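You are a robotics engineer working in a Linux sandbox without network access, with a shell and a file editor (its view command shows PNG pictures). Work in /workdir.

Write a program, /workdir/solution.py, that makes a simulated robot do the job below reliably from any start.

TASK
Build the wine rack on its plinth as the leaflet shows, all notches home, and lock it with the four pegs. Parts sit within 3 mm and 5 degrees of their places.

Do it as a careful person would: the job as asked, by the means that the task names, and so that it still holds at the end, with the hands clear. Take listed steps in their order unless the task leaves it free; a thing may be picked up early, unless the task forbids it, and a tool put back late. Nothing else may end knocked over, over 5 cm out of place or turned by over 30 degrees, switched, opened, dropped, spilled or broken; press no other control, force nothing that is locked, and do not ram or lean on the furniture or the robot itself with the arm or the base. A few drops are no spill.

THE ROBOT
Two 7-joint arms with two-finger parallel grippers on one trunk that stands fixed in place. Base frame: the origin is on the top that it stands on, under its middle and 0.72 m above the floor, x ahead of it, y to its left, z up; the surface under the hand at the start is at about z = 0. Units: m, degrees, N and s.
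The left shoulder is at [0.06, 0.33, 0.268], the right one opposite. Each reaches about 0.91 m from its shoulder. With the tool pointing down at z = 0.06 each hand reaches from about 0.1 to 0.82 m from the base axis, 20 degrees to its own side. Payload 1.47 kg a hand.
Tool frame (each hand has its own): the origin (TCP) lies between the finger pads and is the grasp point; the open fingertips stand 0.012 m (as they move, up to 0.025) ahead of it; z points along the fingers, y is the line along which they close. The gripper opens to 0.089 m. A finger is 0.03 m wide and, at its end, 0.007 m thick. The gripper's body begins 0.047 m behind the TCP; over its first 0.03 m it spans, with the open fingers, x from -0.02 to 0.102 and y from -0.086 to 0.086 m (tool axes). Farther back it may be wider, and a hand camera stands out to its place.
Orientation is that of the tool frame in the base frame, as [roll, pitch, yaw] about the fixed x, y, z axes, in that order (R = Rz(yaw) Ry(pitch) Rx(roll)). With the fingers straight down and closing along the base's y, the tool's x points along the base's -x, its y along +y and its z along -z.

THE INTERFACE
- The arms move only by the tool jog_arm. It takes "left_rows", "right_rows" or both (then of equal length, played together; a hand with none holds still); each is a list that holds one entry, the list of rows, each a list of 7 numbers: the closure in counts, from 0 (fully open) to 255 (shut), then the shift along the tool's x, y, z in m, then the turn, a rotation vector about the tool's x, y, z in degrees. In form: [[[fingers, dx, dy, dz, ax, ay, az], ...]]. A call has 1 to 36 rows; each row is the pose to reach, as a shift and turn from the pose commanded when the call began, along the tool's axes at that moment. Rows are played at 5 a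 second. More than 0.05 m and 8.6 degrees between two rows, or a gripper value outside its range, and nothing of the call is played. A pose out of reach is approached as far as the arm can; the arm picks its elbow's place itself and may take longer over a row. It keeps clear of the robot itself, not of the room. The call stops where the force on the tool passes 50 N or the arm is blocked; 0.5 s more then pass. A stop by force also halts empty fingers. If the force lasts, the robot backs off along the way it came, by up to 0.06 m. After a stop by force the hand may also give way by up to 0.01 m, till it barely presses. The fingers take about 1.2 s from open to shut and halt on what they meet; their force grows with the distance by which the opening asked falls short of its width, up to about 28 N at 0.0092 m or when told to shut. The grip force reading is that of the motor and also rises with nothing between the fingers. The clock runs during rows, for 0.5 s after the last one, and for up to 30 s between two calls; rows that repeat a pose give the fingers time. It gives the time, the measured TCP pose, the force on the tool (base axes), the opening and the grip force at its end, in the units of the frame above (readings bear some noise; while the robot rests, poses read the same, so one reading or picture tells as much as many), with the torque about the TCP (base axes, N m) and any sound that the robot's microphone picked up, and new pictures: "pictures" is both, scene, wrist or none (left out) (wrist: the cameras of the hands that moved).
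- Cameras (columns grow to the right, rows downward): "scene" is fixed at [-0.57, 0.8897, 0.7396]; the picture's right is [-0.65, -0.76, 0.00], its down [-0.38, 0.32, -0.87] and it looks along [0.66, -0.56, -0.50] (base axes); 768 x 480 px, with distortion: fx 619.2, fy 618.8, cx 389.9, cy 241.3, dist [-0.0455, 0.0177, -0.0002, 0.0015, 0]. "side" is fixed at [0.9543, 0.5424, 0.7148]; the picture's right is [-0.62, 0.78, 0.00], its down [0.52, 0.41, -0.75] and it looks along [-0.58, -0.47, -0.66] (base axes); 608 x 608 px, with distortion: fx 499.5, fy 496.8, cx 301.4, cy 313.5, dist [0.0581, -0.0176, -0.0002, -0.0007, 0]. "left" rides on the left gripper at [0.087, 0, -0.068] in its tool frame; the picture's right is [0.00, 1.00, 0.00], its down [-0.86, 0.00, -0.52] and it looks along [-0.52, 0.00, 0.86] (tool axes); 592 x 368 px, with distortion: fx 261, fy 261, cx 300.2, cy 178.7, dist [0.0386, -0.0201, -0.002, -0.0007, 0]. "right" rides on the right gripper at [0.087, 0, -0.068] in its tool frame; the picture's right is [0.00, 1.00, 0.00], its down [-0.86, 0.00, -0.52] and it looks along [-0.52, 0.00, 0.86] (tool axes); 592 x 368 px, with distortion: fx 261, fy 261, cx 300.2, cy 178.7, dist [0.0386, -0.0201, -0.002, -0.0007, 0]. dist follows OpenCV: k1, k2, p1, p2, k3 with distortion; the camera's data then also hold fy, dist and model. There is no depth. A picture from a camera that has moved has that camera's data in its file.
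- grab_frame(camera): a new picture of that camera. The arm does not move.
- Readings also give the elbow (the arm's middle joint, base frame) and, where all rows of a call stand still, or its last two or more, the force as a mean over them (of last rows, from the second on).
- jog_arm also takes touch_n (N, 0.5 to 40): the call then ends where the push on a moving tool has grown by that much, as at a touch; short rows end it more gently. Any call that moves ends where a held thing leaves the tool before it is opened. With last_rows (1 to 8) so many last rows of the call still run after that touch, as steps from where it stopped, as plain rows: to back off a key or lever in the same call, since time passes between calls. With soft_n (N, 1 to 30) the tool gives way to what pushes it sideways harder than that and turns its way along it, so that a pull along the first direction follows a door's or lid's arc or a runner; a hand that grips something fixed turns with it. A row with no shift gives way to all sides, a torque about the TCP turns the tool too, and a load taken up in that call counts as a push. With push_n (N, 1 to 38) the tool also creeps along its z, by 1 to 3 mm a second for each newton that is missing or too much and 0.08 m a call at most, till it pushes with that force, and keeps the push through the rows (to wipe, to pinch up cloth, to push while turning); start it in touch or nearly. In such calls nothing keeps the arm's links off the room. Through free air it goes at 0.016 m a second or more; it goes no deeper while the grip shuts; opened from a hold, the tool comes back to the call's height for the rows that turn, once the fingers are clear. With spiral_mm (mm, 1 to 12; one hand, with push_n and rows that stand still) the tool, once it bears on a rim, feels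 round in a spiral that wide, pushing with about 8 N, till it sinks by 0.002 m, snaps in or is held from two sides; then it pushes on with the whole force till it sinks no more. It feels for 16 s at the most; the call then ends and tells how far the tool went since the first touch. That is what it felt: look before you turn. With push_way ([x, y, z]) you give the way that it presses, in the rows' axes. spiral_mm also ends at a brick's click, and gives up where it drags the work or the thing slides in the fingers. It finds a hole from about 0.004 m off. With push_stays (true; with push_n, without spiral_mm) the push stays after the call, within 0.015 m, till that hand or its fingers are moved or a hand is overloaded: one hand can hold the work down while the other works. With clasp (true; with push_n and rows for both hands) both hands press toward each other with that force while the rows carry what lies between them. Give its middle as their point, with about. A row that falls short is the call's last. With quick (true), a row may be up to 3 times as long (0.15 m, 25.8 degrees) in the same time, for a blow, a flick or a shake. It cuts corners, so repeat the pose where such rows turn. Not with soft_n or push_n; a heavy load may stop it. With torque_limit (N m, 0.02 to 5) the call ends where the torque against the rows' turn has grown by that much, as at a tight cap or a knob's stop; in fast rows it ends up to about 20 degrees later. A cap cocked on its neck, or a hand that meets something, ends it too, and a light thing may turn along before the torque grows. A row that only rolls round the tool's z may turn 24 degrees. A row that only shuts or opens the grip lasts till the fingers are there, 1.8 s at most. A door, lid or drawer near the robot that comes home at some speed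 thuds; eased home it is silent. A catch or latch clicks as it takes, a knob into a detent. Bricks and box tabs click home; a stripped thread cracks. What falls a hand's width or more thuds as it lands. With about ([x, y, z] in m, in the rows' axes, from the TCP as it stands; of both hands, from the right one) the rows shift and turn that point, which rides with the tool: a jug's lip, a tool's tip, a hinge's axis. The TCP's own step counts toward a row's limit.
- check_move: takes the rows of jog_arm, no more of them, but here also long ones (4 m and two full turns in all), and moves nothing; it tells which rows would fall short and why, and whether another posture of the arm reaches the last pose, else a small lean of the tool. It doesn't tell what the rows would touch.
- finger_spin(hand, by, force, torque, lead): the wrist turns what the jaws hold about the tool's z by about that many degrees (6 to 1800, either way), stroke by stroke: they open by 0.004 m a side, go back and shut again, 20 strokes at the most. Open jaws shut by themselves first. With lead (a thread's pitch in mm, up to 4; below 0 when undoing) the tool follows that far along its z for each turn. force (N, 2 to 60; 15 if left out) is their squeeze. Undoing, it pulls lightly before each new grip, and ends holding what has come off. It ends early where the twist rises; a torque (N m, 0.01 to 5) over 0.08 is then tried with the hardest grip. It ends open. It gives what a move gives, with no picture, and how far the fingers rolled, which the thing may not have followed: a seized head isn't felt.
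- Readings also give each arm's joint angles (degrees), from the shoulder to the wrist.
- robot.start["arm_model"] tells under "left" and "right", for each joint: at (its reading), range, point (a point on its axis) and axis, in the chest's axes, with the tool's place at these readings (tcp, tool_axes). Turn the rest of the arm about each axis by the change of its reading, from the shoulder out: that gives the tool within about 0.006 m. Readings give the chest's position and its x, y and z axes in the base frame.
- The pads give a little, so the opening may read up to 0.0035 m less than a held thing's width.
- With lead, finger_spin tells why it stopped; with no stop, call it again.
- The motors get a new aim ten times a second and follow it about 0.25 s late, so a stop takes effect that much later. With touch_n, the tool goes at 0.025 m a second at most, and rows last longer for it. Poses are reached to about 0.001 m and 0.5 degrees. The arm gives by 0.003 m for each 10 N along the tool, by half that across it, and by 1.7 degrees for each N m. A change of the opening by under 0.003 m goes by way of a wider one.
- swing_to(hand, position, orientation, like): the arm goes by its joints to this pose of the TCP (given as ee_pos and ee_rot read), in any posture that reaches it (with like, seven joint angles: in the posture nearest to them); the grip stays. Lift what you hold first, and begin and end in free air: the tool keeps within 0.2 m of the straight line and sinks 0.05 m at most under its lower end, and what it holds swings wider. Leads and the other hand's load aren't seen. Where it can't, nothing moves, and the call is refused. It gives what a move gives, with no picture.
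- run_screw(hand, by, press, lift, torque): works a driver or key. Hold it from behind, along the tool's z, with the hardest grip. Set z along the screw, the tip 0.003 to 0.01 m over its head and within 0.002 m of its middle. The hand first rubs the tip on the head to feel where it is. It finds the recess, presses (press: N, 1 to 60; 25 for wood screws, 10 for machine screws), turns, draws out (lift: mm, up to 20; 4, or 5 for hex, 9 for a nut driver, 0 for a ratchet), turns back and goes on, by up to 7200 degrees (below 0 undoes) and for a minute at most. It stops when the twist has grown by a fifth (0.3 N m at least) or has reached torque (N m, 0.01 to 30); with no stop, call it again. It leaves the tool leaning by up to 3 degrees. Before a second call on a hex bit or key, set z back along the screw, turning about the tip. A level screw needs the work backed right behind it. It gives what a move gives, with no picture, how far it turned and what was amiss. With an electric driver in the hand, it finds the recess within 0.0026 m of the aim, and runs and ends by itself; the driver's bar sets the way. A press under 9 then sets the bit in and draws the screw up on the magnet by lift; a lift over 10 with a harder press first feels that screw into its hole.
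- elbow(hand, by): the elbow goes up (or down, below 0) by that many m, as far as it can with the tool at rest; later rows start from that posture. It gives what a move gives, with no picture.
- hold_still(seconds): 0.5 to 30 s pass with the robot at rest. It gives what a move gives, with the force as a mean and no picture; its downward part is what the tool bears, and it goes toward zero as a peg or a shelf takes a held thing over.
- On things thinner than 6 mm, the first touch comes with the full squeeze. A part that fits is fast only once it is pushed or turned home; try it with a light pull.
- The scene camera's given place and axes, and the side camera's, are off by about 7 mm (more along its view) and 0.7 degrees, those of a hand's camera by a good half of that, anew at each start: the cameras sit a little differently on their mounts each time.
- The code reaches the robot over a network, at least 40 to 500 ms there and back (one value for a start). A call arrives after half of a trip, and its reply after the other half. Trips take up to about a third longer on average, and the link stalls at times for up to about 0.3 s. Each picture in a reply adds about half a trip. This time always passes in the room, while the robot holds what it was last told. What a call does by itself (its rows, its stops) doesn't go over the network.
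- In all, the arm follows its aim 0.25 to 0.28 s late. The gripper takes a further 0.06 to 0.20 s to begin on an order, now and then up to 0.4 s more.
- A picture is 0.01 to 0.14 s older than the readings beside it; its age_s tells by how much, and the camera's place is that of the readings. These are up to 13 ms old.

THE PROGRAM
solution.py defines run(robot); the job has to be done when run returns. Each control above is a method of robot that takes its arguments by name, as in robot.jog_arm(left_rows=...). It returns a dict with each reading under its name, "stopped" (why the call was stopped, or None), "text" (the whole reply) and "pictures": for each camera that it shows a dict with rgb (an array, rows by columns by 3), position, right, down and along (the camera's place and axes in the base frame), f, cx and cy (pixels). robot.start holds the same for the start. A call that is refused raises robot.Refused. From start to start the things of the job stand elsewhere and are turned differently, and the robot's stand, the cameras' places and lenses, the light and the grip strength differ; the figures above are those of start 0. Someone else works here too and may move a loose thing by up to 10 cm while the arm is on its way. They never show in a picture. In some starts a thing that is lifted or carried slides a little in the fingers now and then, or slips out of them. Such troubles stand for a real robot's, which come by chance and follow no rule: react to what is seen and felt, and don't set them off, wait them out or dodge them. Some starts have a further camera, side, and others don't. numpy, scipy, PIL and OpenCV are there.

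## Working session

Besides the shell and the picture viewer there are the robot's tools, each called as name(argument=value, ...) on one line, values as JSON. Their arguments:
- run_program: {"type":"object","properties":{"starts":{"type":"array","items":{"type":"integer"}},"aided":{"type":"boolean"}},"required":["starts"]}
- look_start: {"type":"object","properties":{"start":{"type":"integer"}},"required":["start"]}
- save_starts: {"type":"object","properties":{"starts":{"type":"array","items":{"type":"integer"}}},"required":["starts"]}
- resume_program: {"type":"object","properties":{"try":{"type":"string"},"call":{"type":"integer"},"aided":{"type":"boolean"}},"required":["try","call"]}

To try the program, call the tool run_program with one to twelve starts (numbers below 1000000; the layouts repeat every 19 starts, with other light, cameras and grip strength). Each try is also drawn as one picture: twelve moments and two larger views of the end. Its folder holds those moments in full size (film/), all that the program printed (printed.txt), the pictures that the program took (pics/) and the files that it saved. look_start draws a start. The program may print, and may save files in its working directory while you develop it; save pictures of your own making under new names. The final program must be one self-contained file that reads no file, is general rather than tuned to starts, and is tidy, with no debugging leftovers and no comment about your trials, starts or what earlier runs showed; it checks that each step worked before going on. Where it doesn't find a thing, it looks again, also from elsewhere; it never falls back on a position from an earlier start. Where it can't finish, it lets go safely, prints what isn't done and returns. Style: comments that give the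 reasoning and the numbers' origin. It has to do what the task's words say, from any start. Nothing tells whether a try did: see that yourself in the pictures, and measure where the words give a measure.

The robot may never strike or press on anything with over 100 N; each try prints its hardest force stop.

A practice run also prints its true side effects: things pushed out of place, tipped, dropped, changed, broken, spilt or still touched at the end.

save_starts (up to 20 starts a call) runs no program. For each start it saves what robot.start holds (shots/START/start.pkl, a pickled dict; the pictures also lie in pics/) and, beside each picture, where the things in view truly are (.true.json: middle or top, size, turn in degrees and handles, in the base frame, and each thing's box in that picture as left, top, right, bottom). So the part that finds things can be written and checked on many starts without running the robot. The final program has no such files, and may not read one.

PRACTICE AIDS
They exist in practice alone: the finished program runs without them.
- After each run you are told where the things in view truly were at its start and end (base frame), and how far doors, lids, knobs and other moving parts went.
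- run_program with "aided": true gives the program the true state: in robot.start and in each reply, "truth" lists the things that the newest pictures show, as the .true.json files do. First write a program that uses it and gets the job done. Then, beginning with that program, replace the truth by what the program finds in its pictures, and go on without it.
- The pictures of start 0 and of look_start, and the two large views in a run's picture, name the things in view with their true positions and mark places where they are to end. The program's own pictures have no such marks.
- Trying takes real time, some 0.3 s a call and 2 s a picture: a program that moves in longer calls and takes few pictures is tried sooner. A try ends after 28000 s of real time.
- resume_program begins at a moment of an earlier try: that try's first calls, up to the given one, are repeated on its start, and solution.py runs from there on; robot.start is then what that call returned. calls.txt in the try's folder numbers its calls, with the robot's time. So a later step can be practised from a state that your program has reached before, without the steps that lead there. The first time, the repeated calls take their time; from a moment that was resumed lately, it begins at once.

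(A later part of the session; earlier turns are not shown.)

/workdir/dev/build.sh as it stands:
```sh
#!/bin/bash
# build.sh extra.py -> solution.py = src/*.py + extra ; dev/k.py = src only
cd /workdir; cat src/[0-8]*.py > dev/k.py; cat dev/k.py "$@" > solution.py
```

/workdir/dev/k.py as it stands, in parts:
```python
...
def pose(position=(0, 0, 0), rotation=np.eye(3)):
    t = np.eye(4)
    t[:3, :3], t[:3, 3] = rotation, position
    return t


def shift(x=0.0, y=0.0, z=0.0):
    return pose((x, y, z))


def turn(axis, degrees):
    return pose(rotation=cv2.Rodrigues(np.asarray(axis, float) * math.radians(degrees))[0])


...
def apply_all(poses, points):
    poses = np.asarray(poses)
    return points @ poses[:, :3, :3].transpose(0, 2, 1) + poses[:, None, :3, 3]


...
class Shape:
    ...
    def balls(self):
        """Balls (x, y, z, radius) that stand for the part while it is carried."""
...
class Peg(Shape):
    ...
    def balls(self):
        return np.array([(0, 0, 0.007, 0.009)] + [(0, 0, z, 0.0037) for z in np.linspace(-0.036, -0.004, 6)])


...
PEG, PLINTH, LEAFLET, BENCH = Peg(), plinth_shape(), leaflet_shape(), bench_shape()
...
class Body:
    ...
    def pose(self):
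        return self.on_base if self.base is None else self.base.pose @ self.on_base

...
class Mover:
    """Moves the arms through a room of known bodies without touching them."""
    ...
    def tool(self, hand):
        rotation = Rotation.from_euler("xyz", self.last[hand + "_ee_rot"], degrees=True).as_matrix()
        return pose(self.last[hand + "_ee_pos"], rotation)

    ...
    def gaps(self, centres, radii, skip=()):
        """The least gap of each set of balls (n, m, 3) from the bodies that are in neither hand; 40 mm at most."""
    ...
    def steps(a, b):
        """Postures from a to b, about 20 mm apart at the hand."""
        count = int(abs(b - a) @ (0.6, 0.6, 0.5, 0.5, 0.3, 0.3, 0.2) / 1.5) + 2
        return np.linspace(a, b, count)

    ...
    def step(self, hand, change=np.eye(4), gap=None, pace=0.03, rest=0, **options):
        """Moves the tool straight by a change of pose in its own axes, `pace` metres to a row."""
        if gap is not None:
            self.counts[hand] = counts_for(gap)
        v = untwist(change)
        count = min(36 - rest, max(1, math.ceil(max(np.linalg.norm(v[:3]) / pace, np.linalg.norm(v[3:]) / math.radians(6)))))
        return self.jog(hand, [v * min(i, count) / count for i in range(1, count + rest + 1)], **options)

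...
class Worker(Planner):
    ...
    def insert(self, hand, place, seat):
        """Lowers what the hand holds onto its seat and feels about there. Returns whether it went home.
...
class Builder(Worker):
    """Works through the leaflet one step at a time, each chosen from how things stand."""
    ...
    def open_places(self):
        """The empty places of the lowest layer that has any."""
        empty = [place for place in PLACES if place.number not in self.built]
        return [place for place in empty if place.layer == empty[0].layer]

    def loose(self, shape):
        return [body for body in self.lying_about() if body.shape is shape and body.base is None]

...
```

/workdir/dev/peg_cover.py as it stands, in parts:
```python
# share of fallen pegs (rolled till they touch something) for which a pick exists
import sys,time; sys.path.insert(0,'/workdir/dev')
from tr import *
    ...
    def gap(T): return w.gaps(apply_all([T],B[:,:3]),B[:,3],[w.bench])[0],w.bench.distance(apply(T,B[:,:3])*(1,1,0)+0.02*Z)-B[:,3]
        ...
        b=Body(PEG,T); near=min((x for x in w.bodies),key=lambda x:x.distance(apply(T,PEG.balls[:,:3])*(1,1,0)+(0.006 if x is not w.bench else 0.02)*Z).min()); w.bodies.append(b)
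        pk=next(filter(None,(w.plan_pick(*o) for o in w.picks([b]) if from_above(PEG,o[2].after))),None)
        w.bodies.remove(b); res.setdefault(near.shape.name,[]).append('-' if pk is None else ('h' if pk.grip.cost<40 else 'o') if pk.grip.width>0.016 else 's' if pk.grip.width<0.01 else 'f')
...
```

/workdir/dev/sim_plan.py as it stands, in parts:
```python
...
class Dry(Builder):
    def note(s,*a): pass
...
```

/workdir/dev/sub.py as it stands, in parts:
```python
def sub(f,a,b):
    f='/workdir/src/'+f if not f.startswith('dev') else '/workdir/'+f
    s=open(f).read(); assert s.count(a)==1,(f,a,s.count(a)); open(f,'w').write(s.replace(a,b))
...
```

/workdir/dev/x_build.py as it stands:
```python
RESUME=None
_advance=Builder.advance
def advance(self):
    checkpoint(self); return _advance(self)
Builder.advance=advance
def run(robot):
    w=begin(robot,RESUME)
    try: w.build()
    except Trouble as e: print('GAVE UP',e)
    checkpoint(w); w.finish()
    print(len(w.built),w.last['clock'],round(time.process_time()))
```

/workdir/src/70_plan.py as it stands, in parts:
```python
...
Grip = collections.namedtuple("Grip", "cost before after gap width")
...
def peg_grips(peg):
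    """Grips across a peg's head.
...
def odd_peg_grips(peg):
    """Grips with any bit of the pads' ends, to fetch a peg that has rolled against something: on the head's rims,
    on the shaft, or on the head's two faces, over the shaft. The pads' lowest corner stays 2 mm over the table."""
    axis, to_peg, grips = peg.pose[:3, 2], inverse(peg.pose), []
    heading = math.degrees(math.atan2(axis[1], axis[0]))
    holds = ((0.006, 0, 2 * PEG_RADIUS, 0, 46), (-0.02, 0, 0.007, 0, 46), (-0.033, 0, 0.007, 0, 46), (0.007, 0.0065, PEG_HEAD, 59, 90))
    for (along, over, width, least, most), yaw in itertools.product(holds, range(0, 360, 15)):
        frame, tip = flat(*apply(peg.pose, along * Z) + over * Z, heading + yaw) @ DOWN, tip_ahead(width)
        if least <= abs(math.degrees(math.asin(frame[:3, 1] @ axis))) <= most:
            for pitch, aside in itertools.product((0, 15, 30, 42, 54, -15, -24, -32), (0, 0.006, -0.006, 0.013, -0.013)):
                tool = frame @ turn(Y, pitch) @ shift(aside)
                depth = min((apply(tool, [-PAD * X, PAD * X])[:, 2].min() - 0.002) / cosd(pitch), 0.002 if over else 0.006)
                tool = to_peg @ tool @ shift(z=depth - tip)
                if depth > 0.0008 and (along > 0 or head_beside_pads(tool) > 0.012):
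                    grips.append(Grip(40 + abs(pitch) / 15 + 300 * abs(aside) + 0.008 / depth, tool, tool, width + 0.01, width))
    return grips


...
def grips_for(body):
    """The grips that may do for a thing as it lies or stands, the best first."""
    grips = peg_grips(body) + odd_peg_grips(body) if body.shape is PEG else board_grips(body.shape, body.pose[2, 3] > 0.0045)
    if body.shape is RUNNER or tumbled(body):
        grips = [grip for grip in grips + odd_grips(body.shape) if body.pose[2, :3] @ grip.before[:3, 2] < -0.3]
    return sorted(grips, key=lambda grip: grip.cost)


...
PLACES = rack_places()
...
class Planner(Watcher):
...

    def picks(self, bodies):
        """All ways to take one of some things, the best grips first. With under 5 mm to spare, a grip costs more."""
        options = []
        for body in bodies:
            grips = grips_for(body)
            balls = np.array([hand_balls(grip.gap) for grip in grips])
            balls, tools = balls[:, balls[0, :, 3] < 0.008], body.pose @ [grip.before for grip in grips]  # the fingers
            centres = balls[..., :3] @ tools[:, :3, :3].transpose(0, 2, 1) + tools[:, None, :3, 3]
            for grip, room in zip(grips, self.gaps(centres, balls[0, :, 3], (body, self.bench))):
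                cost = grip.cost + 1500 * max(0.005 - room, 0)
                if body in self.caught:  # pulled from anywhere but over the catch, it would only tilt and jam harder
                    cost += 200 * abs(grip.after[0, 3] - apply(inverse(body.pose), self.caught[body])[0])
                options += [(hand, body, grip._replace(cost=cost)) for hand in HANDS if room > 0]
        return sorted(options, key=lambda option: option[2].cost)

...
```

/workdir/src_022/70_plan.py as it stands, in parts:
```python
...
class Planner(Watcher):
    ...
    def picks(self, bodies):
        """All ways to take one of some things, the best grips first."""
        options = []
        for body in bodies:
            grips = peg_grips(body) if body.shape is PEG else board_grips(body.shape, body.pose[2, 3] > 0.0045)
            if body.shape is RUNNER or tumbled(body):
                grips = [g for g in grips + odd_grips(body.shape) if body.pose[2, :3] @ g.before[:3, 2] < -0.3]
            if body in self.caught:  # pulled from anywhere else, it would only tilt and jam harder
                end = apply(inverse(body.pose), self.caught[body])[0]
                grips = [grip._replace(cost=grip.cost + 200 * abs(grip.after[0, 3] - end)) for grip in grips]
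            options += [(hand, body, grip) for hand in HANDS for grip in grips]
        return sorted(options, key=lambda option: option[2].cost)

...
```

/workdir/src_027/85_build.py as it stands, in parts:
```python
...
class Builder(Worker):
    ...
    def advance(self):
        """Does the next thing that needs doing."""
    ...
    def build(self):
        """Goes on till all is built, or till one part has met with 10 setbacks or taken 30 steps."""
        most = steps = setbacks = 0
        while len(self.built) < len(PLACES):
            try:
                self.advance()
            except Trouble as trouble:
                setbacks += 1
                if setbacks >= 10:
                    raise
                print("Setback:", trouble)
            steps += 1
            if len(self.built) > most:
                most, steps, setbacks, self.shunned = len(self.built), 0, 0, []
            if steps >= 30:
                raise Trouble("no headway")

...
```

```bash
cd /workdir && cat > /tmp/e.py <<'E'
import sys; sys.path.insert(0,'/workdir/dev')
from sub import *
sub('70_plan.py','grips = peg_grips(body) + odd_peg_grips(body) if body.shape is PEG else','grips = peg_grips(body) if body.shape is PEG else')
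sub('70_plan.py','def picks(self, bodies):','def picks(self, bodies, grips_of=grips_for):')
sub('70_plan.py','''            grips = grips_for(body)
            balls''','''            grips = grips_of(body)
            balls''')
sub('70_plan.py','Grip(40 + abs(pitch) / 15 + 300','Grip(abs(pitch) / 15 + 300')
sub('70_plan.py','''"""The grips that may do for a thing as it lies or stands, the best first."""''','''"""The usual grips for a thing as it lies or stands, the best first."""''')
sub('85_build.py','''        for body in bodies:
            picks = []
            for hand, _, grip in self.picks([body]):
''','''        for body, grips_of in [(b, grips_for) for b in bodies] + [(b, odd_peg_grips) for b in bodies if b.shape is PEG]:
            picks = []
            for hand, _, grip in self.picks([body], grips_of):
''')
# a search that has failed three times is not made again
sub('85_build.py','''        """Goes on till all is built, or till one part has met with 10 setbacks or taken 30 steps."""
        most = steps = setbacks = 0
        while len(self.built) < len(PLACES):
            try:
                self.advance()
            except Trouble as trouble:
                setbacks += 1
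''','''        """Goes on till all is built, or till one part has met with 10 setbacks or taken 30 steps.

        A search in vain counts as four setbacks, since it has covered the whole bench three times."""
        most = steps = setbacks = 0
        while len(self.built) < len(PLACES):
            searching = bool(self.lost)
            try:
                self.advance()
            except Trouble as trouble:
                setbacks += 4 if searching else 1
''')
E
python3 /tmp/e.py; sed -i 's/for o in w.picks(\[b\]) if/for o in w.picks([b])+w.picks([b],odd_peg_grips) if/' dev/peg_cover.py
cat > dev/x_inject.py <<'E'

# drops the load at a random point of some carries
import random
CHANCE={'peg':0.45}
def let_fall(w,hand):
    w.note('## DROP',hand,w.held[hand][0].shape.name,w.tool(hand)@w.held[hand][1])
    print('DROP',w.held[hand][0].shape.name,(w.tool(hand)@w.held[hand][1])[:3,3].round(3))
    g=w.gap(hand); w.step(hand,gap=g+0.012,rest=1); w.step(hand,gap=0,rest=1)
    if w.held[hand]:
        w.step(hand,gap=g+0.012,rest=1); w.step(hand,shift(z=-0.04)); w.step(hand,gap=0,rest=1)
_follow=Mover.follow
def follow(self,hand,way):
    rnd=self.__dict__.setdefault('rnd',random.Random(int(1e4*self.robot.start['left_ee_pos'][0])+self.robot.n))
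    load=self.held[hand]
    if load and not self.__dict__.get('dropped')==len(self.built) and rnd.random()<CHANCE.get(load[0].shape.name,0.3):
        self.dropped=len(self.built)
        at=min(max(rnd.uniform(-0.25,1.15),0),1)*(len(way)-1); i=int(at)
        part=way[:i+1]+([way[i]+(way[i+1]-way[i])*(at-i)] if at>i else [])
        _follow(self,hand,part); let_fall(self,hand)
        way=[part[-1]]+way[i+1:]
    _follow(self,hand,way)
Mover.follow=follow
E
dev/build.sh dev/x_common.py dev/x_build.py dev/x_inject.py; time (python3 dev/sim_plan.py 5 16 10 > /tmp/o1.txt & python3 dev/sim_plan.py 18 17 13 > /tmp/o2.txt; wait); cat /tmp/o1.txt /tmp/o2.txt
```

```text
5 18 87s Ul2/37,55 Ur4/28,33 Rl2/29,41 Rl2/29,35 Pr1/29,35 Pl1/30,46 Rl2/29,35 Rl2/29,35 Pl1/29,35 Pl1/29,35 Rl2/29,41 Rl2/29,35 Bl1/29,35 Bl2/30,46 gl1/27,26 gl4/26,43 gr5/35,47 {9s} gl30>(0.36,-0.27) gl0/27,26
16 18 61s gl2>(0.35,0.07) gl25>(0.35,0.23) gl19>(0.43,-0.08) Ul2/29,44 Ul2/28,33 Rl2/37,50 Rr2/29,35 Pl1/29,35 Pl1/29,35 Rr2/28,24 Rr3/29,35 Pl1/29,35 Pl1/29,35 Rr2/29,35 Rr4/30,46 Bl1/29,35 Bl10/29,35 gr0/27,26 gr0/27,26 gr0/27,26 gr1/27,26
10 18 179s Ur2/28,33 Ul12 {48s}>(0.14,0.01) Ul33 {55s}/29,44 Rl2/29,35 Rr2/30,59 Pr1/29,41 Pr1/29,35 Rr2/30,50 Rr2/29,35 Pr1/29,35 Pr1/29,41 Rr2/29,35 Rr2/29,35 Br2/29,35 Br2/30,46 gl0/27,26 gl1/27,26 gr1/35,42 gr0/27,26
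18 18 90s gr9>(0.40,0.28) gr19>(0.47,0.31) Ul2/29,44 Ul7/28,33 Rr2/29,35 Rr2/29,35 Pl1/29,41 Pr1/30,46 Rr2/29,35 Rr2/29,35 Pr1/29,35 Pr1/30,46 Rr2/30,46 Rr11/29,35 Bl1/BLIND {17s} Bl4/29,35 gl0/27,26 gr1/27,26 gl0/27,26 gl5 {9s}>(0.41,0.27) gr1/27,26
17 18 96s gl21>(0.18,0.00) Ur2/29,48 Ur3/28,22 Rr2/29,51 Rr2/30,46 Pr1/29,35 Pr1/29,35 Rr2/30,46 Rr2/29,35 Pr1/29,35 Pr1/30,50 Rr2/29,35 Rr2/29,35 Br1/29,35 Br1/30,46 gr1/27,26 gr1/27,26 gr2/26,38 gl16 {9s}>(0.13,-0.02) gr1/59,55
13 18 81s gr1>(0.12,0.07) Ul2/28,33 Ur4/28,33 Rl2/28,24 Rl2/29,41 Pr1/29,35 Pl1/29,35 Rl2/29,35 Rl2/29,35 Pl1/29,35 Pl4/29,35 Rl2/29,35 Rl2/29,35 Bl2/30,46 Bl2/29,35 gr0/27,26 gr0/46,27 gr1/27,26 gr4/27,27 {8s}
real	5m33.593s
user	9m34.554s
sys	0m23.395s
```

```bash
cd /workdir && cat >> dev/x_inject.py <<'E'
# someone has moved a thing: the belief is put elsewhere instead
_adv2=Builder.advance
def advance(self):
    rnd=self.__dict__.setdefault('rnd',random.Random(int(1e4*self.robot.start['left_ee_pos'][0])+self.robot.n))
    if not self.lost and not any(self.held.values()) and not self.__dict__.get('moved') and rnd.random()<0.08:
        for b in self.loose(self.open_places()[0].shape):
            for _ in range(30):
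                T=shift(rnd.uniform(-.07,.07),rnd.uniform(-.07,.07))@b.pose@turn(b.pose[2,:3],rnd.uniform(-20,20))
                if b.pose[2,3]<0.004 or b.shape is PEG:
                    if self.gaps(apply_all([T],b.shape.balls[:,:3]),b.shape.balls[:,3],(b,self.bench))[0]>0.01:
                        self.note('## MOVED',b,T); print('MOVED',b); b.pose=T; self.moved=True; break
            if self.__dict__.get('moved'): break
    return _adv2(self)
Builder.advance=advance
E
dev/build.sh dev/x_common.py dev/x_build.py dev/x_inject.py
```

```text
(no output)
```

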